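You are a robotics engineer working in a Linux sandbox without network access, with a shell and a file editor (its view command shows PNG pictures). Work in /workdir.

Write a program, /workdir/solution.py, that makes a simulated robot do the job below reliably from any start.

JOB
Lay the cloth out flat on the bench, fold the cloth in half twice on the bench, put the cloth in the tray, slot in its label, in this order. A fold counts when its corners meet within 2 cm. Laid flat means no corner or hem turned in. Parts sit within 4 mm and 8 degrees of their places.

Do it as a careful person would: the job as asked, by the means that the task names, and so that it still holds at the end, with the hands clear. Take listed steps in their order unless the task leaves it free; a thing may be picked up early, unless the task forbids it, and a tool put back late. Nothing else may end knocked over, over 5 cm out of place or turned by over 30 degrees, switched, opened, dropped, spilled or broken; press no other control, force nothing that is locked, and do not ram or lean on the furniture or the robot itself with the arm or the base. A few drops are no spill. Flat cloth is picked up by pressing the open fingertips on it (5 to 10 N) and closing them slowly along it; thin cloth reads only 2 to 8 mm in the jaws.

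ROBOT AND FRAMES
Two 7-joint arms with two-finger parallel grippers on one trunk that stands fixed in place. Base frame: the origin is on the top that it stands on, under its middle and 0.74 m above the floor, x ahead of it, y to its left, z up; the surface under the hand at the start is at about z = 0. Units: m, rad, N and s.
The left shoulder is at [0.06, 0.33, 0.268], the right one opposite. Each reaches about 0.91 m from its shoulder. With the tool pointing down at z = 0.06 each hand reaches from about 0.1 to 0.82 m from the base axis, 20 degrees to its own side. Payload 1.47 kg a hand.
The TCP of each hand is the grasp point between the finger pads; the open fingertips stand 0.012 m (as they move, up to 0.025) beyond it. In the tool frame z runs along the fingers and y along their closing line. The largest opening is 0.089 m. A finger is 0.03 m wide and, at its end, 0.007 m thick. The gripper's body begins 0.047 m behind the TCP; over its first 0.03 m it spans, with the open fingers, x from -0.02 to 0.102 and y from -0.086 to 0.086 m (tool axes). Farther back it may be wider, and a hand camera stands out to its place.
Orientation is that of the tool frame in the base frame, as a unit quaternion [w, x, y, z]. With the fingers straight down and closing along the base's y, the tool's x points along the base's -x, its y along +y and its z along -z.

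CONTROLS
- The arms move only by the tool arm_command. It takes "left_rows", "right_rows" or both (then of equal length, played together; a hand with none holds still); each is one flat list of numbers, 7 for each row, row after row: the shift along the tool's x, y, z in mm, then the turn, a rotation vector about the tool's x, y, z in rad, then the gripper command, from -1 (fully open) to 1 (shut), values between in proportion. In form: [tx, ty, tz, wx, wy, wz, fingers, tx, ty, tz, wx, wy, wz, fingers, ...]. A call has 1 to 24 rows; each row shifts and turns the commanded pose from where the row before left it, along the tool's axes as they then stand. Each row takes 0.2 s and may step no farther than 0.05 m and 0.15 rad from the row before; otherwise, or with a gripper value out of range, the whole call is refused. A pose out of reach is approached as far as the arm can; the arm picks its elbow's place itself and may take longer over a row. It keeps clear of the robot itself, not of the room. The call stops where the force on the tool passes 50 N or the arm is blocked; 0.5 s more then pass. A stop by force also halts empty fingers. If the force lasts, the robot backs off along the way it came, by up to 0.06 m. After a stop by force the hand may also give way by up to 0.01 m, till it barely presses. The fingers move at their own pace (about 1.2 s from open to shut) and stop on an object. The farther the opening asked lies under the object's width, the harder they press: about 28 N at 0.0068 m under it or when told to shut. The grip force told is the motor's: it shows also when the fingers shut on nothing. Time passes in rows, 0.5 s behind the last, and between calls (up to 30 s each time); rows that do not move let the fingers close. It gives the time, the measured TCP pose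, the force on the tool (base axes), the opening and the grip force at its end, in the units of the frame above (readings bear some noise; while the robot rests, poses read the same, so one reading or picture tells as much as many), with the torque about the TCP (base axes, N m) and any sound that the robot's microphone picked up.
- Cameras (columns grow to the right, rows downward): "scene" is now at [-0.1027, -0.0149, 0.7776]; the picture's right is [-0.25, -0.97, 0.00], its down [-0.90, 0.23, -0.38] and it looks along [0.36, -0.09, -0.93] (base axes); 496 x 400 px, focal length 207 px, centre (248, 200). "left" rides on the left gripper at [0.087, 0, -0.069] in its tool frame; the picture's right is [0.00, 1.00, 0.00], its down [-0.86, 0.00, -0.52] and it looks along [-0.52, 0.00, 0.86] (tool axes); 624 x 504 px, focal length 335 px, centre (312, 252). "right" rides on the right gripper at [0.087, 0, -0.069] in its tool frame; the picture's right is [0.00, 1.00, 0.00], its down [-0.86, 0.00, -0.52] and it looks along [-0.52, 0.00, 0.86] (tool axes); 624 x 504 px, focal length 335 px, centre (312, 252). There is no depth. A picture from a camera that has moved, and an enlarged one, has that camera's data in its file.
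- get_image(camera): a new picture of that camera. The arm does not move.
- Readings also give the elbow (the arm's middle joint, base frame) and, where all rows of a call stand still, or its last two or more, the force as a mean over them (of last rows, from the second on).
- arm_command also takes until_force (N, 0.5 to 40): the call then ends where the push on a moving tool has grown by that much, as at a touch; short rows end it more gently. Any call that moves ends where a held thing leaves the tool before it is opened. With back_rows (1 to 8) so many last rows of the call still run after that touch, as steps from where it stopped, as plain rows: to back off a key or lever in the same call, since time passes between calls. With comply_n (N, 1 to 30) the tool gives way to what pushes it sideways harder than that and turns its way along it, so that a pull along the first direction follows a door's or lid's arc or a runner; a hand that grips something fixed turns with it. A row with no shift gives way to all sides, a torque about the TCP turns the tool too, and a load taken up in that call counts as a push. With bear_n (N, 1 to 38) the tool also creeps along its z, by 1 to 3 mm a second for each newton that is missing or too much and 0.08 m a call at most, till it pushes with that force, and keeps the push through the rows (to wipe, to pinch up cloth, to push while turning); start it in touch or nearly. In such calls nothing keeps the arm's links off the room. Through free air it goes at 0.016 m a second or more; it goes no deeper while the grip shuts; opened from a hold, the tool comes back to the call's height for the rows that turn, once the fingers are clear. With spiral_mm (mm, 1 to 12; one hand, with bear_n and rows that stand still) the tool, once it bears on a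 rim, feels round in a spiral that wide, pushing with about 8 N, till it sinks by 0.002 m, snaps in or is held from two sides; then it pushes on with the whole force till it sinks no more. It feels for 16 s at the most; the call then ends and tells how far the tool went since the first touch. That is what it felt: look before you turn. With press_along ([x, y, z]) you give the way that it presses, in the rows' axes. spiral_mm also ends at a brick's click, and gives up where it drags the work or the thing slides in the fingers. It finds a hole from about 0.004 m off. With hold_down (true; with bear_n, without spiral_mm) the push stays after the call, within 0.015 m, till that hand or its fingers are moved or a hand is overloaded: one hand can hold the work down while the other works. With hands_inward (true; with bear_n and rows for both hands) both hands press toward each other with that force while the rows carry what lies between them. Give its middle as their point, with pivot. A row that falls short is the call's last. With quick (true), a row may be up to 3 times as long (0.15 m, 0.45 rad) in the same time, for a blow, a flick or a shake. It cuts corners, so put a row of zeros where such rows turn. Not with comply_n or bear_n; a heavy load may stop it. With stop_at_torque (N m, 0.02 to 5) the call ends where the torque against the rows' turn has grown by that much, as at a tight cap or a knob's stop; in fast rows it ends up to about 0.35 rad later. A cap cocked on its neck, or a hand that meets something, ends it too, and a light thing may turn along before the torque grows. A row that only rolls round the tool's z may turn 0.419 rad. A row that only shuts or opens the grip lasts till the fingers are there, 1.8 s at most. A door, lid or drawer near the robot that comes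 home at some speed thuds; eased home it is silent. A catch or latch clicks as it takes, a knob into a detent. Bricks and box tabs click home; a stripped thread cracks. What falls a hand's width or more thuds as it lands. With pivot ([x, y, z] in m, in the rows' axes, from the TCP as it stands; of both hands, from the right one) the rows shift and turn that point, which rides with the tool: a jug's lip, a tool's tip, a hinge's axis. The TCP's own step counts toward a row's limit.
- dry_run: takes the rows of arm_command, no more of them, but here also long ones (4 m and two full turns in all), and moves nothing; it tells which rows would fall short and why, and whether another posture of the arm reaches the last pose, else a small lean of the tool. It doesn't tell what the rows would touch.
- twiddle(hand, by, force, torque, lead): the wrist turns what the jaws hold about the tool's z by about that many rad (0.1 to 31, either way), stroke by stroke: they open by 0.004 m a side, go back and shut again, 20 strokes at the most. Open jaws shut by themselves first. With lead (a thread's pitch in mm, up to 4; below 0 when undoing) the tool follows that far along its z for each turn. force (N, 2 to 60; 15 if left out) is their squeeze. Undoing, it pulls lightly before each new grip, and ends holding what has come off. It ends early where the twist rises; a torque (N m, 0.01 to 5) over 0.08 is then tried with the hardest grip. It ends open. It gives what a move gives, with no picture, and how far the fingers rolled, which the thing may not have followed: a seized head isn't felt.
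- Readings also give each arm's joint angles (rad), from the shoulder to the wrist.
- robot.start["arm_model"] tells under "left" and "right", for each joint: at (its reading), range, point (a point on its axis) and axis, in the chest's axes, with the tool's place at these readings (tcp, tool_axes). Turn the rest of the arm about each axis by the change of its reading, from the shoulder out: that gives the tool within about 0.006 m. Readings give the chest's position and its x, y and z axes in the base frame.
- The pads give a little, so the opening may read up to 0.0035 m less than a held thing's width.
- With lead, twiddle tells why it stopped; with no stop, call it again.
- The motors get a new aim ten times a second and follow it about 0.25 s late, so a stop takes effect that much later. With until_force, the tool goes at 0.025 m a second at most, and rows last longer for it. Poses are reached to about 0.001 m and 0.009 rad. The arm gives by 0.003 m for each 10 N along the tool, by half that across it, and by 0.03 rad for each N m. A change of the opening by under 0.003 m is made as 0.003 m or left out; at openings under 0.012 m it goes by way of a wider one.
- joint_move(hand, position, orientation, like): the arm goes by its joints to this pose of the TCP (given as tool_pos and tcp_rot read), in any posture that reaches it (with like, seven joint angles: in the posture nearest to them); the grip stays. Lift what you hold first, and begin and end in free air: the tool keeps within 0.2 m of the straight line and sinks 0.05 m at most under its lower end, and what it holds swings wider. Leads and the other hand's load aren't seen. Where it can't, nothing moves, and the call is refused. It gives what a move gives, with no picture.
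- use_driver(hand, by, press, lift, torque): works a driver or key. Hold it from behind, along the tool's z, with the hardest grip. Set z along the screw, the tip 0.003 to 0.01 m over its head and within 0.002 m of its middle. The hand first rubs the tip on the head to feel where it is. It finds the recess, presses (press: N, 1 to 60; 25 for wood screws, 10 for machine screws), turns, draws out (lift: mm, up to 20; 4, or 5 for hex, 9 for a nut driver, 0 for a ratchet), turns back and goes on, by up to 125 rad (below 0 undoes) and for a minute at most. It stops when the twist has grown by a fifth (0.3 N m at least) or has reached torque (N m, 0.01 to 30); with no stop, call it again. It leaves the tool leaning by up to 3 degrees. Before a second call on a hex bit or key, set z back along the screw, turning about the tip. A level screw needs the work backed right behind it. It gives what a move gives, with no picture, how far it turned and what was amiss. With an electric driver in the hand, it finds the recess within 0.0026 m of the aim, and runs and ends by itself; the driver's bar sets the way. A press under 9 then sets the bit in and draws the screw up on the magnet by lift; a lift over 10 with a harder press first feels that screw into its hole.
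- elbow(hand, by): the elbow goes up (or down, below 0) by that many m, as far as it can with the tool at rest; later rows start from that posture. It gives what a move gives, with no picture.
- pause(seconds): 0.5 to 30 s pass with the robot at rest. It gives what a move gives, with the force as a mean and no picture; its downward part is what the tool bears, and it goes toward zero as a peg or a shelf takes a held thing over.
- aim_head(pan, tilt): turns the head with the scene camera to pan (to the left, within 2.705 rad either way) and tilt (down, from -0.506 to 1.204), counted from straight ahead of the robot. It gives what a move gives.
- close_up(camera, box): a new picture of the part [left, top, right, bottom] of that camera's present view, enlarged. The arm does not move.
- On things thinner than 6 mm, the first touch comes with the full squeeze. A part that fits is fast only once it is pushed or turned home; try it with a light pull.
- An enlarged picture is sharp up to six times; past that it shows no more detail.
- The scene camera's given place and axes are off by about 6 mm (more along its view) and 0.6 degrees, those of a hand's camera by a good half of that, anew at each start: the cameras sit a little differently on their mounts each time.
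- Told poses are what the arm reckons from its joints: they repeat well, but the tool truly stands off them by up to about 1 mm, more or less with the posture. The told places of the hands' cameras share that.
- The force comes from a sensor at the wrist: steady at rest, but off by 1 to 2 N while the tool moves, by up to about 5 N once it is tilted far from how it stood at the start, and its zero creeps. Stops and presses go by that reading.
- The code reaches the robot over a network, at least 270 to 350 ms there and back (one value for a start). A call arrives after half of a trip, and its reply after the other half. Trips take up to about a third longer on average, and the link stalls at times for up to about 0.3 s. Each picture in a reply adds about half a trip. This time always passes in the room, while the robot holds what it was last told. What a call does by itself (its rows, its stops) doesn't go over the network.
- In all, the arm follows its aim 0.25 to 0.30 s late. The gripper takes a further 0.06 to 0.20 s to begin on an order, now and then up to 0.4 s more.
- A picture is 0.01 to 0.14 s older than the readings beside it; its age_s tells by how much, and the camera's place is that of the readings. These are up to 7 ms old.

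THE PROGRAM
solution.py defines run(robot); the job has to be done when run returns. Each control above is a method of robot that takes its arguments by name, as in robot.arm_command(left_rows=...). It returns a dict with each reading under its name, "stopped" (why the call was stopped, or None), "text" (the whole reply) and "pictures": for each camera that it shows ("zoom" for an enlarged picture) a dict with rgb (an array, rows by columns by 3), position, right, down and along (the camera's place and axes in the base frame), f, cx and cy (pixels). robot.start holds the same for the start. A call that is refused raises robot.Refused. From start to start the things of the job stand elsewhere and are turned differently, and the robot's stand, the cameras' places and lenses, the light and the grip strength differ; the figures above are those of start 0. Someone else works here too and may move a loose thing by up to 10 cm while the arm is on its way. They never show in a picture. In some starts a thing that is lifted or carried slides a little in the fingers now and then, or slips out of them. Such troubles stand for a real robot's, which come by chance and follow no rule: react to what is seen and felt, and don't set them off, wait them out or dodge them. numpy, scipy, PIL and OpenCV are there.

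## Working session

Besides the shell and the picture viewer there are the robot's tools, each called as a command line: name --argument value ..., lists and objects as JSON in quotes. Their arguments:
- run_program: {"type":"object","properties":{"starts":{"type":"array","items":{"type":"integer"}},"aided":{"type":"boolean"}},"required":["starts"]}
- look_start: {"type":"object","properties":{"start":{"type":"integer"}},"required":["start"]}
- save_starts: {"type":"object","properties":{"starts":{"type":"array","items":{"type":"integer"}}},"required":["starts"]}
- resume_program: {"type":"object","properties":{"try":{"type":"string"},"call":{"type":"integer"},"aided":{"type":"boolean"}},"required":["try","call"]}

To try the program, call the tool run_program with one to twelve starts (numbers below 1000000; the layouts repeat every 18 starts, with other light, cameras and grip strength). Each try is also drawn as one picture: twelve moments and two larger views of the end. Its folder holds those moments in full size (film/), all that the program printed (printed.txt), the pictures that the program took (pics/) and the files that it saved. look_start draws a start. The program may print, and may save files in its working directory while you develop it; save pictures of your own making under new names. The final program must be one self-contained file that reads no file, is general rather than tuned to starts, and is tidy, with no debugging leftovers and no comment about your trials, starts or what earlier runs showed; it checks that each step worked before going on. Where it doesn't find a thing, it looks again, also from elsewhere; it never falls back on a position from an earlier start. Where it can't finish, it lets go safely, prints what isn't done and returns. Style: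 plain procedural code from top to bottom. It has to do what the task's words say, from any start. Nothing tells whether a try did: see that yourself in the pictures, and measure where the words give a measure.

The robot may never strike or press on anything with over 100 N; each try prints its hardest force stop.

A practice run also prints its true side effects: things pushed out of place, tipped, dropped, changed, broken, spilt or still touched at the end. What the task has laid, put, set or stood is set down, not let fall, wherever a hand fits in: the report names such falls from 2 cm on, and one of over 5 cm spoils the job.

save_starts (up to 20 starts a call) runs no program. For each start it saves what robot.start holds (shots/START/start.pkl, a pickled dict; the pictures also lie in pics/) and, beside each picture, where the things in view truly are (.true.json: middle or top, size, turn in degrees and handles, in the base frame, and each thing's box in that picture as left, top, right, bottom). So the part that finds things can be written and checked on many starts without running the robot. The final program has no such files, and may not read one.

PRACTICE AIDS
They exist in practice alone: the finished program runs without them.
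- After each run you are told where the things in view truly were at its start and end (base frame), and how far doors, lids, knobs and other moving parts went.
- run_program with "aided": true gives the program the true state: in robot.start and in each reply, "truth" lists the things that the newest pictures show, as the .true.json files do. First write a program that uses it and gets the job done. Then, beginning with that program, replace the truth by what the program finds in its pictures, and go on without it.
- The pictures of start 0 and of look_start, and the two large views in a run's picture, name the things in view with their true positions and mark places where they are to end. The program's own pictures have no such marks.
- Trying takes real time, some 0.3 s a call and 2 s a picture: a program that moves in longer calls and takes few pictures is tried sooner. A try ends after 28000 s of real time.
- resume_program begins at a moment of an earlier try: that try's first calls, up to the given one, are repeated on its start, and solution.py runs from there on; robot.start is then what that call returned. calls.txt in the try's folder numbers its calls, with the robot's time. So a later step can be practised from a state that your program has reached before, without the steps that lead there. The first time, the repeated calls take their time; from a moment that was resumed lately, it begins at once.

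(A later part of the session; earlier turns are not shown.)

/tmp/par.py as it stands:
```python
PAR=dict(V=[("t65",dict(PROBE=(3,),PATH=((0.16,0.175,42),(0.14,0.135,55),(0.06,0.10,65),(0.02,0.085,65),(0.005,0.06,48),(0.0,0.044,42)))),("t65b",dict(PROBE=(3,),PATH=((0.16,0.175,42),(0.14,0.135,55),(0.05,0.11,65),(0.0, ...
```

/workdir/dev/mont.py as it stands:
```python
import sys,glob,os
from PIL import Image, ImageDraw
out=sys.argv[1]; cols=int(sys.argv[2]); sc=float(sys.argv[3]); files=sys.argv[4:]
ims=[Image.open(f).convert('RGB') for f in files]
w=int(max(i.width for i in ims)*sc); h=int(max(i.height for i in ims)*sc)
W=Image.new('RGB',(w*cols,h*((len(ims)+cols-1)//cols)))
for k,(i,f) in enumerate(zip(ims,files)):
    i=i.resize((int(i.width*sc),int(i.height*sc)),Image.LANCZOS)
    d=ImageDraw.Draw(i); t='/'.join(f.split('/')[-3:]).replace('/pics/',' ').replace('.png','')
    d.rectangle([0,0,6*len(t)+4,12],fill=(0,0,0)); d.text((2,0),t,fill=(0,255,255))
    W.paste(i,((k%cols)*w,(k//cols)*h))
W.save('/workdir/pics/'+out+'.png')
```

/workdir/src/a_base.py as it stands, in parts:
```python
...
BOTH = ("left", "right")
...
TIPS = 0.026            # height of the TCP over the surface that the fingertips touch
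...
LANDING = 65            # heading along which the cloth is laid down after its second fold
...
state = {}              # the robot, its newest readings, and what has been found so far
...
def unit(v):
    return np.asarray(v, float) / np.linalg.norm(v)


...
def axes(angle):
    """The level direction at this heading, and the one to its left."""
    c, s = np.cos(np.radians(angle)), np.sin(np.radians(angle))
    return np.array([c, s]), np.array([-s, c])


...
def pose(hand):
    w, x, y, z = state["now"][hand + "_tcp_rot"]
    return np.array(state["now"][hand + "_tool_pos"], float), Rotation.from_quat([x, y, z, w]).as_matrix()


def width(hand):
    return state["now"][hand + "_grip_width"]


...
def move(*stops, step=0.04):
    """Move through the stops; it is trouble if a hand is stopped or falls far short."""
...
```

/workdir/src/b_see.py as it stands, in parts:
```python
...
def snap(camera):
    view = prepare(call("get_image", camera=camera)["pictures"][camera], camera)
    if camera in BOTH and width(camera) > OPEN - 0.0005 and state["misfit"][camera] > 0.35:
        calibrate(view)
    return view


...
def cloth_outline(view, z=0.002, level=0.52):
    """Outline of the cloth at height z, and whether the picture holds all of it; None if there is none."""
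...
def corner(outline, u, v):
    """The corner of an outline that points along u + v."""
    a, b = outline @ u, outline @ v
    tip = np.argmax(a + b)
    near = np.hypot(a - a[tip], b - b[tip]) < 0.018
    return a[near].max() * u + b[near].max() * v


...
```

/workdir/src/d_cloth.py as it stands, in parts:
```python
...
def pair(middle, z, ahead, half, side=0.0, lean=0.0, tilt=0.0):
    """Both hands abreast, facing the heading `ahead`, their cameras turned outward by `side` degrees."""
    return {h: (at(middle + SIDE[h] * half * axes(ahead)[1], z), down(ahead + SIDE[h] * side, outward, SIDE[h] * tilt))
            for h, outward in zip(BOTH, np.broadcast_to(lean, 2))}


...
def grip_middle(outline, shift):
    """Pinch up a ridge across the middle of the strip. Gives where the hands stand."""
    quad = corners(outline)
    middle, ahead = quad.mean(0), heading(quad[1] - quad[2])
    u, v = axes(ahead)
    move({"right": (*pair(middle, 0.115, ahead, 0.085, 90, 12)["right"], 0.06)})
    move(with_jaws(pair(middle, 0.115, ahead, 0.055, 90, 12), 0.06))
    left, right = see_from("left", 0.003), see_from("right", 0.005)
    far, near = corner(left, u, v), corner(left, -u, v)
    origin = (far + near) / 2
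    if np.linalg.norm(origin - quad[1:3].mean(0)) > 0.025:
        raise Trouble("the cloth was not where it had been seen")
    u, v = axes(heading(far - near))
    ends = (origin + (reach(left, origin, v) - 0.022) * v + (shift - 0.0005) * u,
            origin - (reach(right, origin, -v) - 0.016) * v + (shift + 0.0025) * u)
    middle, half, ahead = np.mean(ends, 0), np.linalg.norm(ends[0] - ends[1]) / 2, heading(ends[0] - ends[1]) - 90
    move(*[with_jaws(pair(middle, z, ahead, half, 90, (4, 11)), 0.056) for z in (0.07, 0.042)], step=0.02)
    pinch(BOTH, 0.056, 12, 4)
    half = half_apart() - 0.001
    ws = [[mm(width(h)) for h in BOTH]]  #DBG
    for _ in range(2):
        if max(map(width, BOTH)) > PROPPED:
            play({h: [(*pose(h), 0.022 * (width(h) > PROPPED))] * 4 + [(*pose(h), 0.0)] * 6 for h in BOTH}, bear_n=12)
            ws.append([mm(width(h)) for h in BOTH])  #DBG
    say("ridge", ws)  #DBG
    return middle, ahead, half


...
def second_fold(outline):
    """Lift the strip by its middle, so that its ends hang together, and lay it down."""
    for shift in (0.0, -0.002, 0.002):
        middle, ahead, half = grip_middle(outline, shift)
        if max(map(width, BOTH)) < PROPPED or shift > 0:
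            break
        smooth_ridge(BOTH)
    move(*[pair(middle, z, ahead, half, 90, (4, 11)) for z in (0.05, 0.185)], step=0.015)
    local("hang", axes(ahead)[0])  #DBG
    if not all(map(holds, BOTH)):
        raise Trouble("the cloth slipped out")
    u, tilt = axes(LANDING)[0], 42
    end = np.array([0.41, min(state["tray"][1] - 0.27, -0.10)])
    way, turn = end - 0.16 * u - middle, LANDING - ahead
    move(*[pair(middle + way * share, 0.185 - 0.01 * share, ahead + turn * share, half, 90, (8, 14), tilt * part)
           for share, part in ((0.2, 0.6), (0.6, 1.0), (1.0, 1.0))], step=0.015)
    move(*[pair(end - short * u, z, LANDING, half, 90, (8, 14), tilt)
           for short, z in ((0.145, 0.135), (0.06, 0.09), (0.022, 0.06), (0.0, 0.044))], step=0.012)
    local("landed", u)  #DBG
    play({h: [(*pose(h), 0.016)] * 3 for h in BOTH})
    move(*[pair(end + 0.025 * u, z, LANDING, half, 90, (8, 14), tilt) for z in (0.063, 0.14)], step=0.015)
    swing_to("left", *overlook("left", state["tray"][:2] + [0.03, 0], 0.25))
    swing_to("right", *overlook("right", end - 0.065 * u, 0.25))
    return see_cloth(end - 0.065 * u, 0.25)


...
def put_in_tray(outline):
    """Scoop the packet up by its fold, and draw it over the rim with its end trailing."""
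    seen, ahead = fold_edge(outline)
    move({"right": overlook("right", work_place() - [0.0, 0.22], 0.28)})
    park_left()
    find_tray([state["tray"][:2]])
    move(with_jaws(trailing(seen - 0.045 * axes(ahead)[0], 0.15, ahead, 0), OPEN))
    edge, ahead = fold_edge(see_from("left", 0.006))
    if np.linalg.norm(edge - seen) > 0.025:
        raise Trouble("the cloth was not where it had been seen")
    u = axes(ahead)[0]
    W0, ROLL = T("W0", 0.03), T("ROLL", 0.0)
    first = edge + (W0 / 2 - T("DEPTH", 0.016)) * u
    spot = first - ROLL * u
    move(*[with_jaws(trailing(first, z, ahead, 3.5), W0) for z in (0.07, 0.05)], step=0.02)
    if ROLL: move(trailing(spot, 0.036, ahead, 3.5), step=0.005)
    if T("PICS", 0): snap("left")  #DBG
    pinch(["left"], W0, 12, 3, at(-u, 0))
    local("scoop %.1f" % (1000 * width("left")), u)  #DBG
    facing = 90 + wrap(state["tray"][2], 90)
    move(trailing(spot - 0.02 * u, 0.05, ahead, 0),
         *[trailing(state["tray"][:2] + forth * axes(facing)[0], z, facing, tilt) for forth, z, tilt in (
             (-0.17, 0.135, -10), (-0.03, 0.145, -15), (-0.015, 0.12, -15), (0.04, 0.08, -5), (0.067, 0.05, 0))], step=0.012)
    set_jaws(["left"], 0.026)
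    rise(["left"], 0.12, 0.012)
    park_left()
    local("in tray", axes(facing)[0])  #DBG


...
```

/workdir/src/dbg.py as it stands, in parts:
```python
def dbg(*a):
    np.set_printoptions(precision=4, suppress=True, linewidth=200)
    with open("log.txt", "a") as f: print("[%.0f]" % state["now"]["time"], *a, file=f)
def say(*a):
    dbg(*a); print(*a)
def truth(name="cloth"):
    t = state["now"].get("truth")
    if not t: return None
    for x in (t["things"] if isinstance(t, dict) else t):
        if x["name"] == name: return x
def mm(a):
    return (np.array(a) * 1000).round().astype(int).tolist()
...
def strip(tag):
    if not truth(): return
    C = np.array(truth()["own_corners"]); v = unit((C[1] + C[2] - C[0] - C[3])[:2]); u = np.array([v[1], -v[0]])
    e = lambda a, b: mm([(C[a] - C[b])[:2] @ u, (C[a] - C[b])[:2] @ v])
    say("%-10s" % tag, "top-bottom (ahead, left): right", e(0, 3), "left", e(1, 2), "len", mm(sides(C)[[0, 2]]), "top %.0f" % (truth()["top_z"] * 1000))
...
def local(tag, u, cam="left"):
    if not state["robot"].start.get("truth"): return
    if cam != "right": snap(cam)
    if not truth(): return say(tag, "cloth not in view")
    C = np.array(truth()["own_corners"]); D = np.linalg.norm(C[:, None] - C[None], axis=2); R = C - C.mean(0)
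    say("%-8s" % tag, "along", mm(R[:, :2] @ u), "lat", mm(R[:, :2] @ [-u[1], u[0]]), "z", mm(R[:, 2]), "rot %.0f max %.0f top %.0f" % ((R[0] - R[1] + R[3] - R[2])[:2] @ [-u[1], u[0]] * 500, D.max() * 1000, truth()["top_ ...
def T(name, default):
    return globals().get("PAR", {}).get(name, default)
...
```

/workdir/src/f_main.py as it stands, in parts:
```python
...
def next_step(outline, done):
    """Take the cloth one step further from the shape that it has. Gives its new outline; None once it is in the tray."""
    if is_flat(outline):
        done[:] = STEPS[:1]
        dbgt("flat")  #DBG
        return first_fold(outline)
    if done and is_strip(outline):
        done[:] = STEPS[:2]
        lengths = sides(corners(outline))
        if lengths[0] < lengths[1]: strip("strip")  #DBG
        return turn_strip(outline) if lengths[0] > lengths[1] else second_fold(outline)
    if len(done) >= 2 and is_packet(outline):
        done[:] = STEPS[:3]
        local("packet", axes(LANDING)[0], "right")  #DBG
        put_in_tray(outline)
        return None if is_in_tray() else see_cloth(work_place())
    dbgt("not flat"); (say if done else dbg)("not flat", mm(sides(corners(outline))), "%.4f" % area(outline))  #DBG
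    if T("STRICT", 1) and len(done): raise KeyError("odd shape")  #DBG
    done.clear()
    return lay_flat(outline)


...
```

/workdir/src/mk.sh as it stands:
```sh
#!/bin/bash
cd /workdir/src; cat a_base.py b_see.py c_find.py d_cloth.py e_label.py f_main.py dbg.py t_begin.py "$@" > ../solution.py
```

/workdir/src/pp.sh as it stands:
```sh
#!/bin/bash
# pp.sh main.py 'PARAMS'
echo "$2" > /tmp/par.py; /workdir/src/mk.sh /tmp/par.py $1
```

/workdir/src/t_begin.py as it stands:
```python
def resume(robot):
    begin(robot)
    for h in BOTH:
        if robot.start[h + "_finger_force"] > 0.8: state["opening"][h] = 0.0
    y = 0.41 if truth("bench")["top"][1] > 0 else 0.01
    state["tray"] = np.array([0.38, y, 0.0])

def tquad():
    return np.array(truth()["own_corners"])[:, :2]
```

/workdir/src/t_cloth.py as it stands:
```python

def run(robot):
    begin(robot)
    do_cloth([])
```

```bash
cd /workdir/src
python3 - <<'E'
s=open('d_cloth.py').read()
s=s.replace("(shift - 0.0005) * u","(shift + T('SL', -0.0005)) * u").replace("(shift + 0.0025) * u","(shift + T('SR', 0.0025)) * u")
s=s.replace('''    say("ridge", ws)  #DBG
''','''    say("ridge", ws); prelift()  #DBG
''')
s=s.replace('local("hang", axes(ahead)[0])  #DBG','pack("hang", axes(ahead)[0])  #DBG').replace('local("landed", u)  #DBG','pack("landed", u)  #DBG')
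s=s.replace('local("in tray", axes(facing)[0])','pack("in tray", axes(facing)[0])').replace('    local("scoop %.1f" % (1000 * width("left")), u)  #DBG','    say("scoop %.1f" % (1000 * width("left")))  #DBG')
s=s.replace('''    move(*[pair(end - short * u, z, LANDING, half, 90, (8, 14), tilt)
           for short, z in ((0.145, 0.135), (0.06, 0.09), (0.022, 0.06), (0.0, 0.044))], step=0.012)''','''    aside = T("ASIDE", 0.0) * axes(LANDING)[1]
    move(*[pair(end - short * u + aside * (short < 0.1), z, LANDING, half, 90, (8, 14), tilt)
           for short, z in ((0.145, 0.135), (0.06, 0.09), (0.022, 0.06), (0.0, 0.044))], step=0.012)
    end = end + aside''')
open('d_cloth.py','w').write(s)
s=open('f_main.py').read()
s=s.replace('local("packet", axes(LANDING)[0], "right")','pack("packet", axes(LANDING)[0], "right")')
open('f_main.py','w').write(s)
E
cat >> dbg.py <<'E'
def pack(tag, u, cam="left"):
    if not state["robot"].start.get("truth"): return
    if cam != "right": snap(cam)
    if not truth(): return say(tag, "cloth not in view")
    C = np.array(truth()["own_corners"]); D = np.linalg.norm(C[:, None] - C[None], axis=2); R = (C - C.mean(0)) * 1000
    a, l = R[:, :2] @ u, R[:, :2] @ [-u[1], u[0]]
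    if tag == "hang": a = R[:, 2]
    say("%-8s" % tag, "al", a.round().astype(int).tolist(), "lat", l.round().astype(int).tolist(),
        "| outer %.0f inner %.0f gap %.0f rot %.0f m %.0f MAX %.0f top %.0f" % (a[1] - a[0], a[2] - a[3], (a[0] + a[1] - a[2] - a[3]) / 2, (l[0] - l[1] + l[3] - l[2]) / 2, l[0] - l[1] - l[3] + l[2], D.max() * 1000, truth()["top_z"] * 1000))
def prelift():
    if not state["robot"].start.get("truth") or not T("PRE", 0): return
    views = {h: snap(h) for h in BOTH}
    tips = {h: (pose(h)[0] + TIPS * pose(h)[1][:, 2])[:2] for h in BOTH}
    v = unit(tips["left"] - tips["right"]); u = np.array([v[1], -v[0]])
    C = (tquad() - tips["left"]) @ np.array([u, v]).T * 1000
    say("prelift  along", C[:, 0].round().astype(int).tolist(), "lat", C[:, 1].round().astype(int).tolist(), "| outer %.0f inner %.0f" % (C[0, 0] + C[1, 0], C[3, 0] + C[2, 0]))
    for h in BOTH:
        o = cloth_outline(views[h], 0.004)[0]
        dbg("   ", h, [mm((corner(o, u * s, v * t) - tips["left"]) @ np.array([u, v]).T) for s, t in ((1, 1), (-1, 1), (1, -1), (-1, -1))])
E
cat > t_r.py <<'E'

def run(robot):
    resume(robot)
    outline = cloth_outline(snap("right"))[0]
    strip("strip")
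    middle, ahead, half = grip_middle(outline, 0.0)
    move(*[pair(middle, z, ahead, half, 90, (4, 11)) for z in (0.05, 0.185)], step=0.015)
    pack("hang", axes(ahead)[0])
    u, tilt = axes(LANDING)[0], 42
    end = np.array([0.41, min(state["tray"][1] - 0.27, -0.10)])
    way, turn = end - 0.16 * u - middle, LANDING - ahead
    move(*[pair(middle + way * share, 0.185 - 0.01 * share, ahead + turn * share, half, 90, (8, 14), tilt * part)
           for share, part in ((0.2, 0.6), (0.6, 1.0), (1.0, 1.0))], step=0.015)
    aside = T("ASIDE", 0.0) * axes(LANDING)[1]
    move(*[pair(end - short * u + aside * (short < 0.1), z, LANDING, half, 90, (8, 14), tilt)
           for short, z in ((0.145, 0.135), (0.06, 0.09), (0.022, 0.06), (0.0, 0.044))], step=0.012)
    pack("landed", u); snap("right")
E
./pp.sh t_r.py 'PAR=dict(PRE=1,SL=-0.004)'; grep -n "strip" ../runs/181_start10[12]/log.txt ../runs/180_start101/log.txt ../runs/180_start46/log.txt | cut -c1-60; for r in 181_start102 181_start101 180_start101 180_start46; do sed -n 42,50p ../runs/$r/calls.txt | tr '\n' ';'; echo; done
```

```text
../runs/181_start101/log.txt:20:[99] strip      top-bottom (
../runs/181_start102/log.txt:20:[97] strip      top-bottom (
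../runs/180_start101/log.txt:20:[101] strip      top-bottom 
../runs/180_start46/log.txt:19:[98] strip      top-bottom (a
42 92.3 s arm_command;43 93.8 s arm_command;44 97.2 s arm_command;45 97.5 s get_image;46 101.2 s arm_command;47 104.6 s arm_command;48 105.1 s get_image;49 105.6 s get_image;50 107.7 s arm_command;
42 93.8 s arm_command;43 95.3 s arm_command;44 98.8 s arm_command;45 99.2 s get_image;46 103.1 s arm_command;47 106.8 s arm_command;48 107.2 s get_image;49 107.7 s get_image;50 109.9 s arm_command;
42 95.7 s arm_command;43 97.2 s arm_command;44 100.8 s arm_command;45 101.1 s get_image;46 104.9 s arm_command;47 109.2 s arm_command;48 109.6 s get_image;49 110.1 s get_image;50 112.3 s arm_command;
42 93.6 s arm_command;43 95.1 s arm_command;44 98.5 s arm_command;45 98.8 s get_image;46 102.5 s arm_command;47 106.1 s arm_command;48 106.5 s get_image;49 107.0 s get_image;50 109.0 s arm_command;
```

resume_program --try "181_start102" --call 44 --aided true

```text
start 102: the program ran to its end; ended at 153 s after 23 calls; force stops 0; side effects: cover cotton is still touched; picture: runs/184_start102/film.png
truly, at the start (base frame, m): cloth middle [0.183, -0.711, 0.006], its own corners [[0.309, -0.827, 0.003], [0.332, -0.62, 0.005], [0.041, -0.617, 0.001], [0.04, -0.755, 0.001]], 60% lying open; bench top [0.225, -0.22, 0.0], turned 90.0 degrees; tray top [0.38, 0.01, 0.014], turned 90.0 degrees; label card middle [0.55, -0.03, 0.035], turned 90.0 degrees; tray middle [0.38, 0.01, 0.037], turned 90.0 degrees; fabric project board middle [0.42, 0.01, 0.012], turned 90.0 degrees
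truly, at the end (base frame, m): cloth middle [0.392, -0.333, 0.012], its own corners [[0.293, -0.35, 0.001], [0.305, -0.359, 0.001], [0.314, -0.395, 0.002], [0.369, -0.387, 0.002]], 26% lying open; bench top [0.225, -0.22, 0.0], turned 90.0 degrees; tray top [0.38, 0.01, 0.014], turned 90.0 degrees; tray middle [0.38, 0.01, 0.037], turned 90.0 degrees; fabric project board middle [0.42, 0.01, 0.012], turned 90.0 degrees
strip      top-bottom (ahead, left): right [7, -3] left [-9, -2] len [293, 292] top 14
ridge [[10, 4], [10, 4], [10, 4]]
prelift  along [129, -118, -119, 128] lat [6, 11, 23, -3] | outer 11 inner 9
hang     al [8, 14, -11, -11] lat [11, 21, -3, -29] | outer 6 inner 0 gap 22 rot -18 m 17 MAX 67 top 175
landed   al [9, 6, -23, 8] lat [34, 20, -4, -50] | outer -3 inner -30 gap 15 rot -16 m 61 MAX 85 top 44
```

resume_program --try "180_start101" --call 44 --aided true

```text
start 101: the program ran to its end; ended at 155 s after 22 calls; force stops 0; side effects: cover cotton is still touched; picture: runs/185_start101/film.png
truly, at the start (base frame, m): cloth middle [0.179, -0.651, 0.006], its own corners [[0.299, -0.772, 0.003], [0.332, -0.567, 0.005], [0.042, -0.549, 0.001], [0.033, -0.686, 0.001]], 60% lying open; bench top [0.225, -0.22, 0.0], turned 90.0 degrees; tray top [0.38, 0.01, 0.014], turned 90.0 degrees; label card middle [0.55, -0.03, 0.035], turned 90.0 degrees; tray middle [0.38, 0.01, 0.037], turned 90.0 degrees; fabric project board middle [0.42, 0.01, 0.012], turned 90.0 degrees
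truly, at the end (base frame, m): cloth middle [0.384, -0.326, 0.011], its own corners [[0.295, -0.362, 0.001], [0.291, -0.356, 0.002], [0.284, -0.367, 0.002], [0.308, -0.364, 0.001]], 25% lying open; bench top [0.225, -0.22, 0.0], turned 90.0 degrees; tray top [0.38, 0.01, 0.014], turned 90.0 degrees; tray middle [0.38, 0.01, 0.037], turned 90.0 degrees; fabric project board middle [0.42, 0.01, 0.012], turned 90.0 degrees
strip      top-bottom (ahead, left): right [11, -8] left [-1, -3] len [294, 289] top 13
ridge [[10, 4], [9, 4], [10, 4]]
prelift  along [134, -116, -119, 125] lat [8, 24, 29, -4] | outer 18 inner 5
hang     al [-6, 5, 2, -2] lat [-7, 9, 17, -19] | outer 11 inner 4 gap -1 rot -26 m 20 MAX 53 top 179
landed   al [0, 4, -9, 4] lat [0, 6, 8, -13] | outer 4 inner -13 gap 5 rot -13 m 14 MAX 24 top 45
```

resume_program --try "180_start46" --call 44 --aided true

```text
start 46: the program ran to its end; ended at 152 s after 21 calls; force stops 0; side effects: cover cotton is still touched; picture: runs/186_start46/film.png
truly, at the start (base frame, m): cloth middle [0.184, -0.716, 0.006], its own corners [[0.318, -0.822, 0.003], [0.325, -0.614, 0.005], [0.035, -0.633, 0.001], [0.044, -0.772, 0.001]], 60% lying open; bench top [0.225, -0.22, 0.0], turned 90.0 degrees; tray top [0.38, 0.01, 0.014], turned 90.0 degrees; label card middle [0.55, -0.03, 0.035], turned 90.0 degrees; tray middle [0.38, 0.01, 0.037], turned 90.0 degrees; fabric project board middle [0.42, 0.01, 0.012], turned 90.0 degrees
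truly, at the end (base frame, m): cloth middle [0.383, -0.319, 0.01], its own corners [[0.297, -0.36, 0.001], [0.287, -0.334, 0.002], [0.277, -0.333, 0.001], [0.305, -0.364, 0.002]], 25% lying open; bench top [0.225, -0.22, 0.0], turned 90.0 degrees; tray top [0.38, 0.01, 0.014], turned 90.0 degrees; tray middle [0.38, 0.01, 0.037], turned 90.0 degrees; fabric project board middle [0.42, 0.01, 0.012], turned 90.0 degrees
strip      top-bottom (ahead, left): right [8, -7] left [-2, -1] len [294, 288] top 13
ridge [[8, 4], [4, 4]]
prelift  along [133, -103, -106, 127] lat [9, 30, 35, 0] | outer 30 inner 21
hang     al [-13, 15, 9, -11] lat [-12, 11, 21, -20] | outer 28 inner 20 gap 2 rot -32 m 19 MAX 46 top 177
landed   al [-9, 11, 7, -9] lat [-10, 10, 19, -19] | outer 19 inner 16 gap 2 rot -29 m 18 MAX 42 top 45
```

```bash
cd /workdir/runs; for d in $(ls -d * | tail -3); do echo $d; grep -E "uneven|   (left|right)" $d/log.txt; done
```

```text
184_start102
[114] uneven [ 0.25 -0.44]
[116] uneven [ 0.45 -0.45]
[117] uneven [ 0.42 -0.38]
[119] uneven [ 0.21 -0.36]
[136]     left [[121, 6], [-109, 24], [135, -174], [-146, -164]]
[136]     right [[125, 9], [-115, 18], [115, -137], [-118, -130]]
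185_start101
[119] uneven [ 0.33 -0.64]
[120] uneven [ 0.39 -0.35]
[122] uneven [ 0.12 -0.15]
[139]     left [[116, 8], [-111, 28], [146, -180], [-148, -149]]
[139]     right [[129, 14], [-118, 26], [109, -137], [-113, -127]]
186_start46
[116] uneven [ 0.24 -0.71]
[117] uneven [ 0.33 -0.62]
[119] uneven [0.24 0.04]
[136]     left [[116, 13], [-103, 37], [125, -148], [-130, -120]]
[136]     right [[135, 20], [-103, 38], [112, -129], [-114, -115]]
```

```bash
cd /workdir; python3 dev/mont.py m 2 1.0 $(ls runs/186_start46/pics/*.png | tail -5 | head -2) $(ls runs/186_start46/pics/*.png | tail -2); cd src; ./pp.sh t_cloth.py 'PAR=dict(F1U=0.005,F1V=-0.001,PRE=1,SL=0.001)'
```

```text
(no output)
```

View /workdir/pics/m.png

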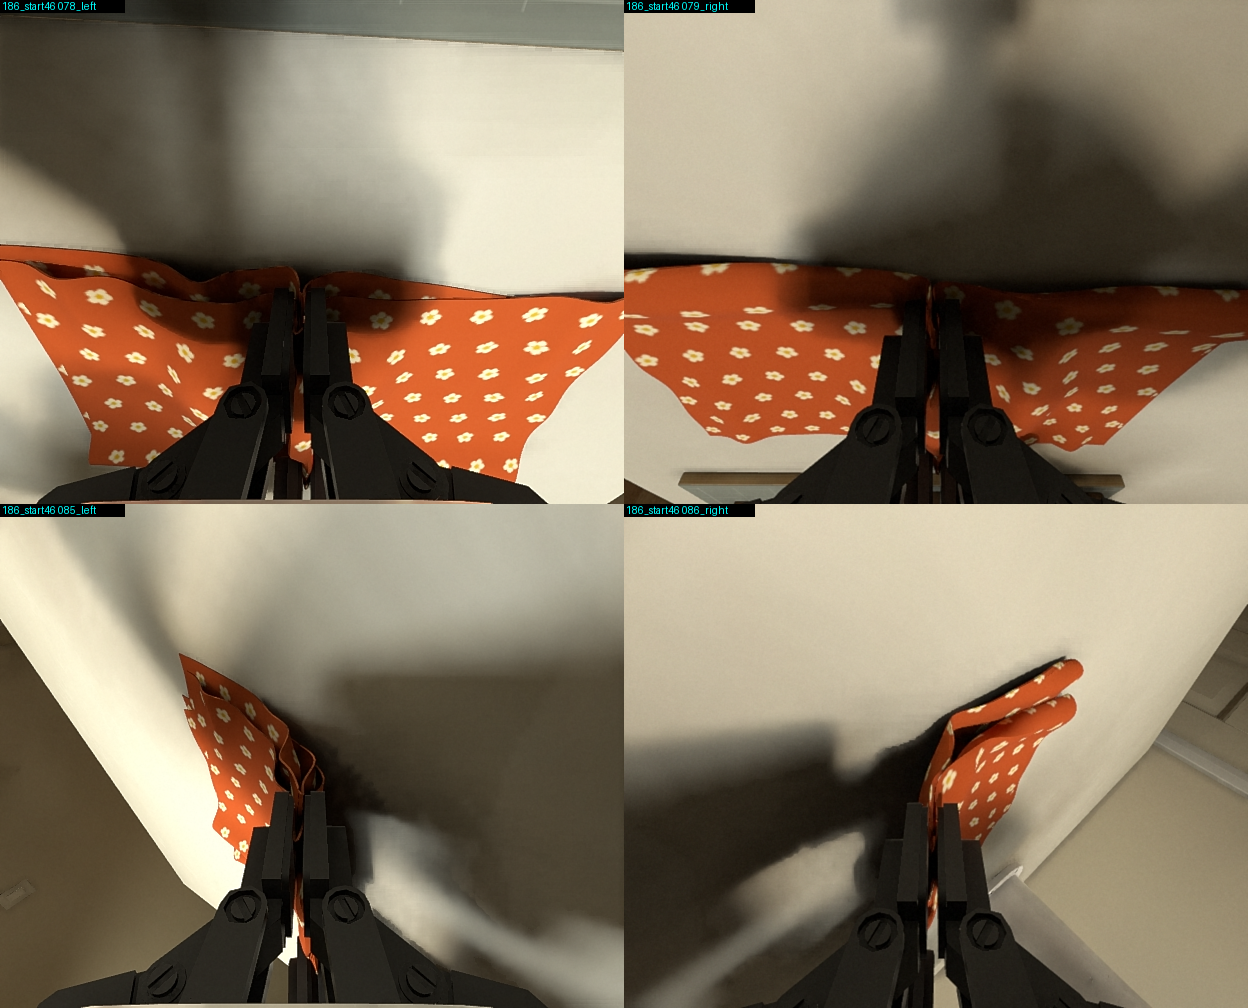

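run_program --starts '[43,44,45,47,48,49]' --aided true

```text
start 43: the program ran to its end; ended at 190 s after 87 calls; force stops 0; side effects: none; picture: runs/187_start43/film.png
truly, at the start (base frame, m): cloth middle [0.292, -0.7, 0.006], its own corners [[0.433, -0.796, 0.003], [0.425, -0.588, 0.005], [0.137, -0.628, 0.001], [0.157, -0.765, 0.001]], 59% lying open; bench top [0.225, -0.22, 0.0], turned 90.0 degrees; tray top [0.38, 0.01, 0.014], turned 90.0 degrees; label card middle [0.55, -0.03, 0.035], turned 90.0 degrees; tray middle [0.38, 0.01, 0.037], turned 90.0 degrees; fabric project board middle [0.42, 0.01, 0.012], turned 90.0 degrees
truly, at the end (base frame, m): cloth middle [0.373, 0.011, 0.018], its own corners [[0.295, -0.049, 0.015], [0.302, -0.051, 0.018], [0.294, -0.063, 0.017], [0.299, -0.05, 0.016]], 27% lying open; bench top [0.225, -0.22, 0.0], turned 90.0 degrees; tray top [0.38, 0.01, 0.014], turned 90.0 degrees; label card middle [0.55, -0.03, 0.035], turned 90.0 degrees; tray middle [0.38, 0.01, 0.037], turned 90.0 degrees; fabric project board middle [0.42, 0.01, 0.012], turned 90.0 degrees
strip      top-bottom (ahead, left): right [7, -3] left [-7, -1] len [291, 290] top 14
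ridge [[4, 3]]
prelift  along [121, -121, -124, 119] lat [18, 14, 23, 14] | outer -0 inner -5
hang     al [1, 2, -5, 1] lat [-3, 0, 6, -2] | outer 1 inner -6 gap 4 rot -5 m 5 MAX 13 top 177
landed   al [9, -4, -9, 5] lat [4, -5, 2, -1] | outer -13 inner -14 gap 4 rot 3 m 13 MAX 18 top 45
packet   al [9, -4, -9, 4] lat [4, -5, 2, -1] | outer -13 inner -13 gap 5 rot 3 m 13 MAX 18 top 23
scoop 2.8
in tray  al [4, 2, -10, 3] lat [2, -5, 4, -2] | outer -2 inner -13 gap 6 rot 1 m 12 MAX 14 top 36

start 44: the program ran to its end; ended at 204 s after 91 calls; force stops 0; side effects: none; picture: runs/187_start44/film.png
truly, at the start (base frame, m): cloth middle [0.24, -0.714, 0.006], its own corners [[0.379, -0.815, 0.003], [0.378, -0.607, 0.005], [0.088, -0.636, 0.001], [0.103, -0.774, 0.001]], 59% lying open; bench top [0.225, -0.22, 0.0], turned 90.0 degrees; tray top [0.38, 0.01, 0.014], turned 90.0 degrees; label card middle [0.55, -0.03, 0.035], turned 90.0 degrees
truly, at the end (base frame, m): cloth middle [0.371, 0.015, 0.018], its own corners [[0.283, -0.034, 0.015], [0.304, -0.046, 0.018], [0.29, -0.048, 0.018], [0.288, -0.041, 0.015]], 26% lying open; bench top [0.225, -0.22, 0.0], turned 90.0 degrees; tray top [0.38, 0.01, 0.014], turned 90.0 degrees; label card middle [0.55, -0.03, 0.035], turned 90.0 degrees; tray middle [0.38, 0.01, 0.037], turned 90.0 degrees; fabric project board middle [0.42, 0.01, 0.012], turned 90.0 degrees
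strip      top-bottom (ahead, left): right [7, 1] left [-9, -3] len [291, 295] top 14
ridge [[10, 3], [10, 3], [3, 3]]
prelift  along [121, -119, -122, 123] lat [15, 13, 25, 11] | outer 1 inner 1
hang     al [3, 1, -4, -1] lat [8, -13, 5, 0] | outer -2 inner -3 gap 4 rot 8 m 26 MAX 27 top 177
landed   al [10, -5, -9, 3] lat [11, -15, -1, 4] | outer -15 inner -12 gap 5 rot 16 m 20 MAX 30 top 47
packet   al [7, -1, -8, 2] lat [11, -13, -3, 5] | outer -7 inner -10 gap 6 rot 16 m 17 MAX 26 top 28
scoop 2.2
in tray  al [8, -4, -6, 1] lat [8, -13, 1, 3] | outer -12 inner -7 gap 5 rot 12 m 19 MAX 24 top 43

start 45: the program crashed; ended at 86 s after 39 calls; force stops 0; side effects: none; picture: runs/187_start45/film.png
truly, at the start (base frame, m): cloth middle [0.208, -0.737, 0.006], its own corners [[0.337, -0.85, 0.003], [0.354, -0.642, 0.005], [0.063, -0.646, 0.001], [0.066, -0.785, 0.001]], 60% lying open; bench top [0.225, -0.22, 0.0], turned 90.0 degrees; tray top [0.38, 0.01, 0.014], turned 90.0 degrees; label card middle [0.55, -0.03, 0.035], turned 90.0 degrees; tray middle [0.38, 0.01, 0.037], turned 90.0 degrees; fabric project board middle [0.42, 0.01, 0.012], turned 90.0 degrees
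truly, at the end (base frame, m): cloth middle [0.375, -0.356, 0.005], its own corners [[0.488, -0.457, 0.002], [0.362, -0.199, 0.001], [0.358, -0.209, 0.001], [0.499, -0.454, 0.001]], 48% lying open; bench top [0.225, -0.22, 0.0], turned 90.0 degrees; tray top [0.38, 0.01, 0.014], turned 90.0 degrees; label card middle [0.55, -0.03, 0.035], turned 90.0 degrees; tray middle [0.38, 0.01, 0.037], turned 90.0 degrees; fabric project board middle [0.42, 0.01, 0.012], turned 90.0 degrees
not flat [282, 114, 274, 148] 0.0394
Traceback (most recent call last):
  File "solution.py", line 1169, in run
    do_cloth([])
    ~~~~~~~~^^^^
  File "solution.py", line 1009, in do_cloth
    outline = next_step(outline, done)
  File "solution.py", line 1000, in next_step
    if T("STRICT", 1) and len(done): raise KeyError("odd shape")  #DBG
                                     ^^^^^^^^^^^^^^^^^^^^^^^^^^^
KeyError: 'odd shape'

start 47: the program ran to its end; ended at 201 s after 91 calls; force stops 0; side effects: none; picture: runs/187_start47/film.png
truly, at the start (base frame, m): cloth middle [0.179, -0.651, 0.006], its own corners [[0.299, -0.772, 0.003], [0.332, -0.567, 0.005], [0.042, -0.549, 0.001], [0.033, -0.686, 0.001]], 60% lying open; bench top [0.225, -0.22, 0.0], turned 90.0 degrees; tray top [0.38, 0.01, 0.014], turned 90.0 degrees; label card middle [0.55, -0.03, 0.035], turned 90.0 degrees; tray middle [0.38, 0.01, 0.037], turned 90.0 degrees; fabric project board middle [0.42, 0.01, 0.012], turned 90.0 degrees
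truly, at the end (base frame, m): cloth middle [0.366, 0.004, 0.019], its own corners [[0.274, -0.038, 0.015], [0.292, -0.041, 0.018], [0.281, -0.055, 0.017], [0.281, -0.049, 0.015]], 27% lying open; bench top [0.225, -0.22, 0.0], turned 90.0 degrees; tray top [0.38, 0.01, 0.014], turned 90.0 degrees; label card middle [0.55, -0.03, 0.035], turned 90.0 degrees; tray middle [0.38, 0.01, 0.037], turned 90.0 degrees; fabric project board middle [0.42, 0.01, 0.012], turned 90.0 degrees
strip      top-bottom (ahead, left): right [7, -2] left [-8, -1] len [292, 291] top 14
ridge [[9, 4], [8, 4], [3, 4]]
prelift  along [120, -121, -123, 121] lat [14, 11, 22, 4] | outer -2 inner -3
hang     al [4, 1, -6, 1] lat [8, -11, 4, -1] | outer -3 inner -7 gap 5 rot 7 m 24 MAX 34 top 177
landed   al [8, -2, -8, 2] lat [9, -11, -1, 3] | outer -10 inner -9 gap 6 rot 12 m 17 MAX 23 top 45
packet   al [6, -1, -7, 1] lat [10, -11, -2, 2] | outer -7 inner -8 gap 6 rot 12 m 17 MAX 22 top 29
scoop 3.6
in tray  al [8, 5, -9, -3] lat [8, -10, 1, 1] | outer -3 inner -6 gap 12 rot 9 m 18 MAX 18 top 43

start 48: the program ran to its end; ended at 197 s after 86 calls; force stops 0; side effects: none; picture: runs/187_start48/film.png
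truly, at the start (base frame, m): cloth middle [0.183, -0.711, 0.006], its own corners [[0.309, -0.827, 0.003], [0.332, -0.62, 0.005], [0.041, -0.617, 0.001], [0.04, -0.755, 0.001]], 60% lying open; bench top [0.225, -0.22, 0.0], turned 90.0 degrees; tray top [0.38, 0.01, 0.014], turned 90.0 degrees; label card middle [0.55, -0.03, 0.035], turned 90.0 degrees; fabric project board middle [0.42, 0.01, 0.012], turned 90.0 degrees; tray middle [0.38, 0.01, 0.037], turned 90.0 degrees
truly, at the end (base frame, m): cloth middle [0.383, 0.011, 0.018], its own corners [[0.31, -0.057, 0.015], [0.315, -0.053, 0.018], [0.31, -0.066, 0.018], [0.316, -0.061, 0.015]], 26% lying open; bench top [0.225, -0.22, 0.0], turned 90.0 degrees; tray top [0.38, 0.01, 0.014], turned 90.0 degrees; label card middle [0.55, -0.03, 0.035], turned 90.0 degrees; tray middle [0.38, 0.01, 0.037], turned 90.0 degrees; fabric project board middle [0.42, 0.01, 0.012], turned 90.0 degrees
strip      top-bottom (ahead, left): right [8, -5] left [-9, -2] len [292, 289] top 14
ridge [[4, 3]]
prelift  along [121, -121, -123, 119] lat [17, 9, 21, 13] | outer 1 inner -4
hang     al [4, 0, -4, 2] lat [2, -5, 5, -3] | outer -4 inner -6 gap 3 rot -1 m 15 MAX 20 top 174
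landed   al [5, -3, -4, 2] lat [4, -6, 4, -2] | outer -9 inner -5 gap 2 rot 2 m 16 MAX 13 top 44
packet   al [5, -2, -4, 2] lat [4, -5, 4, -2] | outer -8 inner -6 gap 3 rot 2 m 15 MAX 12 top 23
scoop 2.0
in tray  al [2, 6, -7, -2] lat [3, -2, 3, -3] | outer 4 inner -5 gap 8 rot -0 m 11 MAX 14 top 37

start 49: the program ran to its end; ended at 277 s after 123 calls; force stops 0; side effects: none; picture: runs/187_start49/film.png
truly, at the start (base frame, m): cloth middle [0.228, -0.731, 0.006], its own corners [[0.337, -0.863, 0.003], [0.387, -0.66, 0.005], [0.101, -0.62, 0.001], [0.08, -0.756, 0.001]], 60% lying open; bench top [0.225, -0.22, 0.0], turned 90.0 degrees; tray top [0.38, 0.01, 0.014], turned 90.0 degrees; label card middle [0.55, -0.03, 0.035], turned 90.0 degrees; tray middle [0.38, 0.01, 0.037], turned 90.0 degrees; fabric project board middle [0.42, 0.01, 0.012], turned 90.0 degrees
truly, at the end (base frame, m): cloth middle [0.374, 0.016, 0.018], its own corners [[0.293, -0.039, 0.015], [0.311, -0.05, 0.018], [0.289, -0.045, 0.015], [0.296, -0.044, 0.015]], 26% lying open; bench top [0.225, -0.22, 0.0], turned 90.0 degrees; tray top [0.38, 0.01, 0.014], turned 90.0 degrees; label card middle [0.55, -0.03, 0.035], turned 90.0 degrees; tray middle [0.38, 0.01, 0.037], turned 90.0 degrees; fabric project board middle [0.42, 0.01, 0.012], turned 90.0 degrees
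strip      top-bottom (ahead, left): right [5, -3] left [-10, -1] len [291, 289] top 14
ridge [[8, 4], [8, 4], [8, 4]]
prelift  along [122, -124, -125, 122] lat [14, 8, 19, 10] | outer -2 inner -3
ridge [[8, 6], [8, 3], [8, 3]]
prelift  along [123, -120, -119, 124] lat [13, 9, 22, 9] | outer 2 inner 4
ridge [[3, 3]]
prelift  along [112, -116, -112, 113] lat [21, 13, 29, 17] | outer -3 inner 1
hang     al [1, 0, -1, -1] lat [-2, -6, 10, -2] | outer -1 inner 0 gap 2 rot -4 m 15 MAX 22 top 179
landed   al [6, -2, -4, 1] lat [2, -5, 6, -2] | outer -8 inner -5 gap 3 rot -0 m 15 MAX 12 top 48
packet   al [5, -2, -3, 0] lat [1, -6, 6, -2] | outer -8 inner -4 gap 3 rot -1 m 15 MAX 12 top 23
scoop 4.4
in tray  al [6, -6, 0, 1] lat [4, -14, 8, 1] | outer -11 inner -1 gap -0 rot 5 m 25 MAX 23 top 36
```

```bash
cd /workdir; cat runs/187_start45/log.txt | cut -c1-200; ls runs/187_start45/pics/*.png | tr '\n' ' '; ls runs/187_start49/pics/*.png | tr '\n' ' '; python3 dev/mont.py m 4 0.62 $(ls runs/187_start45/pics/*.png | tail -10)
```

```text
[0] find scene 2 0.90 [  0.3751   0.0087 180.0709]
[5] calibrate left [-4.9 -1.  -4.4 12.8  5.4 -0.8] 0.83
[5] find left 2 0.83 [0.3811 0.0106 0.096 ]
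[12] calibrate right [ 2.1 -3.1 -7.6  1.5 -4.3  0.6] 1.81
[12] seen [[331, -844], [347, -642], [64, -646], [65, -785]] [203, 283, 139, 272] 0.0464
[12]   TRUE not flat open 0.60 top 0.031 [[337, -850, 3], [354, -642, 5], [63, -646, 1], [66, -785, 1]] sides [209, 291, 139, 279] max 342
[12] not flat [203, 283, 139, 272] 0.0464
[33] seen [[493, -453], [515, -179], [225, -158], [223, -431]] [275, 291, 272, 271] 0.0758
[33]   TRUE flat open 0.95 top 0.009 [[501, -455, 3], [523, -178, 5], [224, -156, 1], [227, -434, 1]] sides [278, 300, 278, 275] max 408
[39] far corners [495, -454] [523, -177] hands [490, -428, 90] [509, -202, 91] true [[501, -455, 3], [523, -178, 5], [224, -156, 1], [227, -434, 1]]
[48] uneven [ 0.32 -0.48]
[60]    lifted apart 226.9 pull 3.6 4.0 w 2.8 2.0 z 316 315
[65] far corners [441, -452] [371, -209] hands [338, -469, 105] [269, -252, 107] true [[354, -470, 73], [272, -246, 70], [362, -211, 2], [463, -444, 1]]
[68] far corners [457, -447] [370, -209] hands [366, -462, 78] [302, -243, 80] true [[383, -464, 47], [305, -237, 42], [362, -211, 2], [464, -445, 1]]
[71] far corners [471, -448] [369, -209] hands [420, -448, 52] [342, -234, 50] true [[438, -449, 21], [344, -225, 15], [360, -211, 4], [476, -446, 1]]
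[74]    over apart 228.6 pull 4.9 5.3 w 3.2 2.0 z 36 36
[85] seen [[492, -451], [358, -202], [259, -258], [357, -514]] [282, 114, 274, 148] 0.0394
[85]   TRUE not flat open 0.48 top 0.034 [[488, -457, 2], [362, -199, 1], [358, -209, 1], [499, -454, 1]] sides [287, 11, 283, 11] max 289
[85] not flat [282, 114, 274, 148] 0.0394
runs/187_start45/pics/000_left.png runs/187_start45/pics/000_right.png runs/187_start45/pics/000_scene.png runs/187_start45/pics/002_left.png runs/187_start45/pics/007_right.png runs/187_start45/pics/017_right.png runs/187_start45/pics/021_left.png runs/187_start45/pics/022_right.png runs/187_start45/pics/034_left.png runs/187_start45/pics/035_right.png runs/187_start45/pics/037_left.png runs/187_start45/pics/038_right.png runs/187_start45/pics/041_left.png runs/187_start45/pics/042_right.png runs/187_start45/pics/052_right.png runs/187_start49/pics/000_left.png runs/187_start49/pics/000_right.png runs/187_start49/pics/000_scene.png runs/187_start49/pics/002_left.png runs/187_start49/pics/006_right.png runs/187_start49/pics/016_right.png runs/187_start49/pics/020_left.png runs/187_start49/pics/021_right.png runs/187_start49/pics/032_left.png runs/187_start49/pics/033_right.png runs/187_start49/pics/035_left.png runs/187_start49/pics/036_right.png runs/187_start49/pics/039_left.png runs/187_start49/pics/040_right.png runs/187_start49/pics/050_right.png runs/187_start49/pics/058_right.png runs/187_start49/pics/063_left.png runs/187_start49/pics/064_right.png runs/187_start49/pics/077_left.png runs/187_start49/pics/078_right.png runs/187_start49/pics/085_left.png runs/187_start49/pics/086_right.png runs/187_start49/pics/097_left.png runs/187_start49/pics/098_right.png runs/187_start49/pics/107_left.png runs/187_start49/pics/108_right.png runs/187_start49/pics/118_left.png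 runs/187_start49/pics/119_right.png runs/187_start49/pics/121_left.png runs/187_start49/pics/125_left.png runs/187_start49/pics/131_right.png runs/187_start49/pics/136_left.png runs/187_start49/pics/138_left.png runs/187_start49/pics/151_left.png runs/187_start49/pics/152_left.png 
```

View /workdir/pics/m.png

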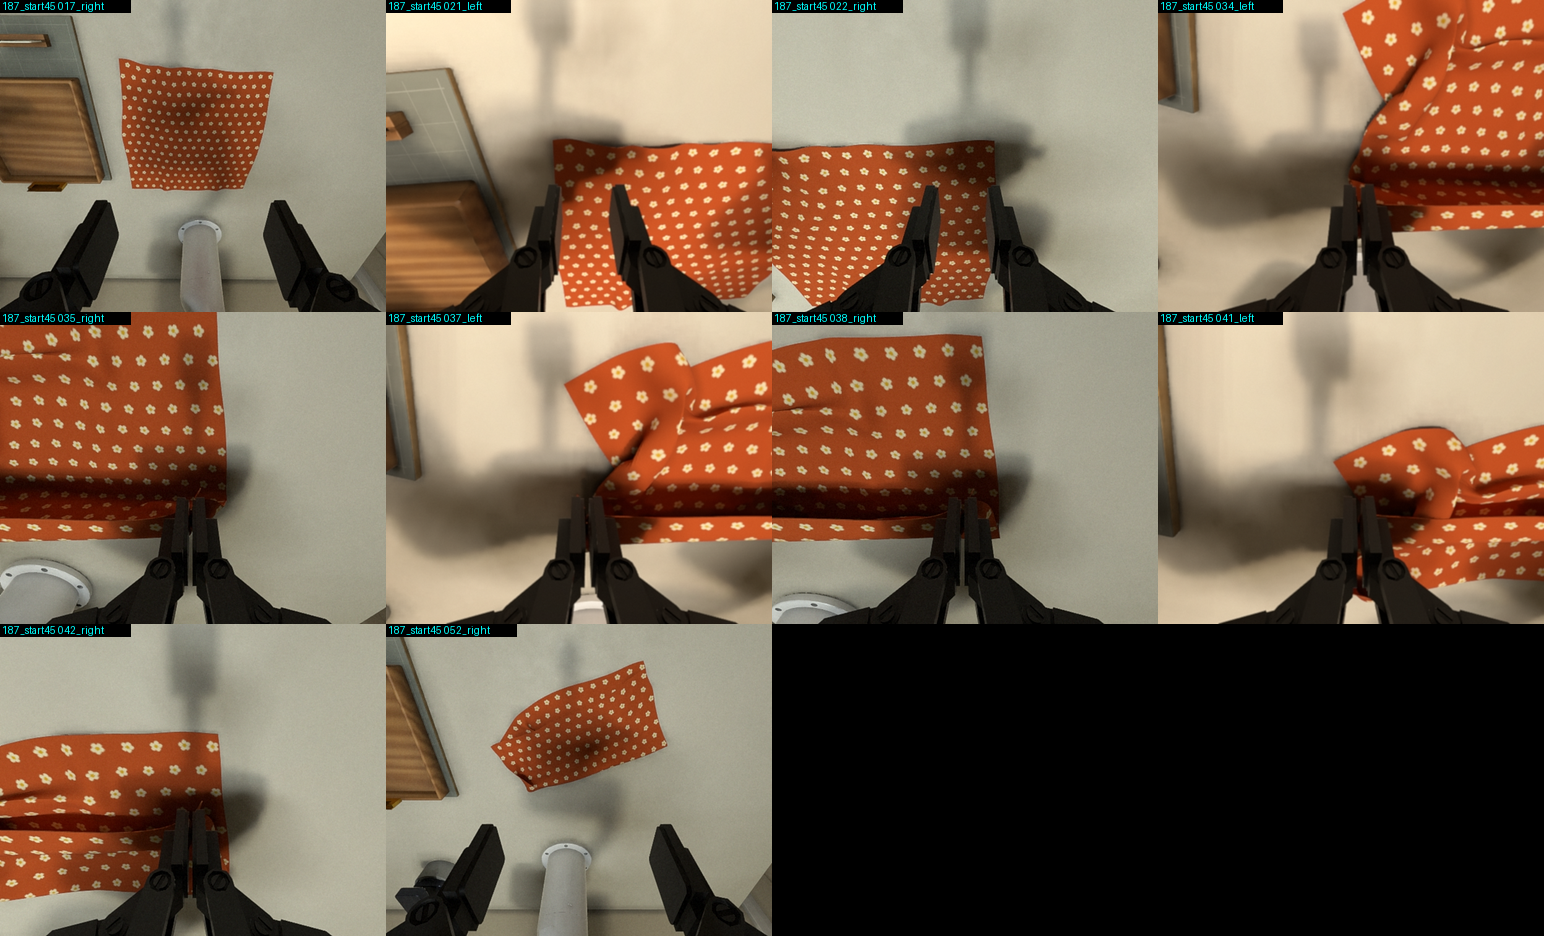

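```bash
cd /workdir; python3 - <<'E'
from PIL import Image, ImageDraw
import glob
fs=['runs/187_start49/pics/077_left.png','runs/187_start49/pics/097_left.png','runs/187_start49/pics/118_left.png']
for s in (43,44,47,48):
    L=sorted(glob.glob('runs/187_start%d/pics/*_left.png'%s)); R=sorted(glob.glob('runs/187_start%d/pics/*_right.png'%s))
    pairs=[l for l in L if l.replace(l[-12:-9],'%03d'%(int(l[-12:-9])+1)).replace('left','right') in R]
    fs.append(pairs[-1])
fs.append('runs/187_start49/pics/107_left.png')
W=Image.new('RGB',(1600,900))
for k,f in enumerate(fs):
    i=Image.open(f).convert('RGB').crop((232,220,392,400)).resize((400,450),Image.LANCZOS).point(lambda x:255*(x/255)**0.6)
    ImageDraw.Draw(i).text((2,2),f[5:],fill=(0,255,255)); W.paste(i,(k%4*400,k//4*450))
W.save('pics/m.png')
E
grep -h -A2 "prelift" runs/187_start4[34789]/log.txt | cut -c1-120; grep -h "calibrate" runs/18[017]*/log.txt | awk '{print $3, $NF}' | tr '\n' ';'
```

```text
[128] prelift  along [121, -121, -124, 119] lat [18, 14, 23, 14] | outer -0 inner -5
[128]     left [[109, 18], [-107, 26], [136, -154], [-140, -153]]
[128]     right [[119, 22], [-120, 19], [108, -126], [-114, -129]]
--
[138] prelift  along [121, -119, -122, 123] lat [15, 13, 25, 11] | outer 1 inner 1
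[138]     left [[112, 16], [-113, 25], [131, -141], [-134, -136]]
[138]     right [[118, 21], [-119, 24], [109, -127], [-107, -127]]
--
[136] prelift  along [120, -121, -123, 121] lat [14, 11, 22, 4] | outer -2 inner -3
[136]     left [[105, 15], [-100, 25], [130, -159], [-139, -149]]
[136]     right [[111, 19], [-120, 19], [102, -131], [-109, -130]]
--
[128] prelift  along [121, -121, -123, 119] lat [17, 9, 21, 13] | outer 1 inner -4
[128]     left [[116, 18], [-119, 24], [131, -139], [-128, -129]]
[128]     right [[117, 16], [-117, 14], [114, -128], [-111, -131]]
--
[136] prelift  along [122, -124, -125, 122] lat [14, 8, 19, 10] | outer -2 inner -3
[136]     left [[114, 16], [-115, 23], [130, -147], [-132, -143]]
[136]     right [[121, 15], [-122, 17], [105, -128], [-107, -130]]
--
[175] prelift  along [123, -120, -119, 124] lat [13, 9, 22, 9] | outer 2 inner 4
[175]     left [[113, 15], [-114, 26], [131, -151], [-133, -148]]
[175]     right [[118, 25], [-118, 20], [107, -129], [-111, -129]]
--
[214] prelift  along [112, -116, -112, 113] lat [21, 13, 29, 17] | outer -3 inner 1
[214]     left [[108, 23], [-110, 32], [129, -135], [-132, -141]]
[214]     right [[113, 20], [-114, 24], [110, -124], [-114, -124]]
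left 0.32;right 0.97;right 0.33;left 0.33;right 0.94;right 0.24;left 0.40;right 0.38;right 3.36;right 0.71;right 5.32;right 0.66;left 0.35;left 5.10;left 0.21;right 0.29;left 0.32;right 1.14;right 0.32;left 0.32;right 0.94;right 0.25;left 0.39;right 1.96;right 2.99;right 3.81;right 1.36;right 1.74;left 0.21;right 0.28;left 0.37;right 0.80;right 0.52;left 0.35;left 0.39;right 0.64;right 1.80;right 0.32;left 0.39;left 6.61;left 0.44;left 0.44;left 0.83;right 1.81;left 0.44;right 1.72;right 1.08;right 0.33;left 0.58;left 10.73;left 0.30;right 1.05;right 0.67;left 0.79;right 2.58;right 2.31;right 0.45;right 5.22;left 0.84;left 0.83;
```

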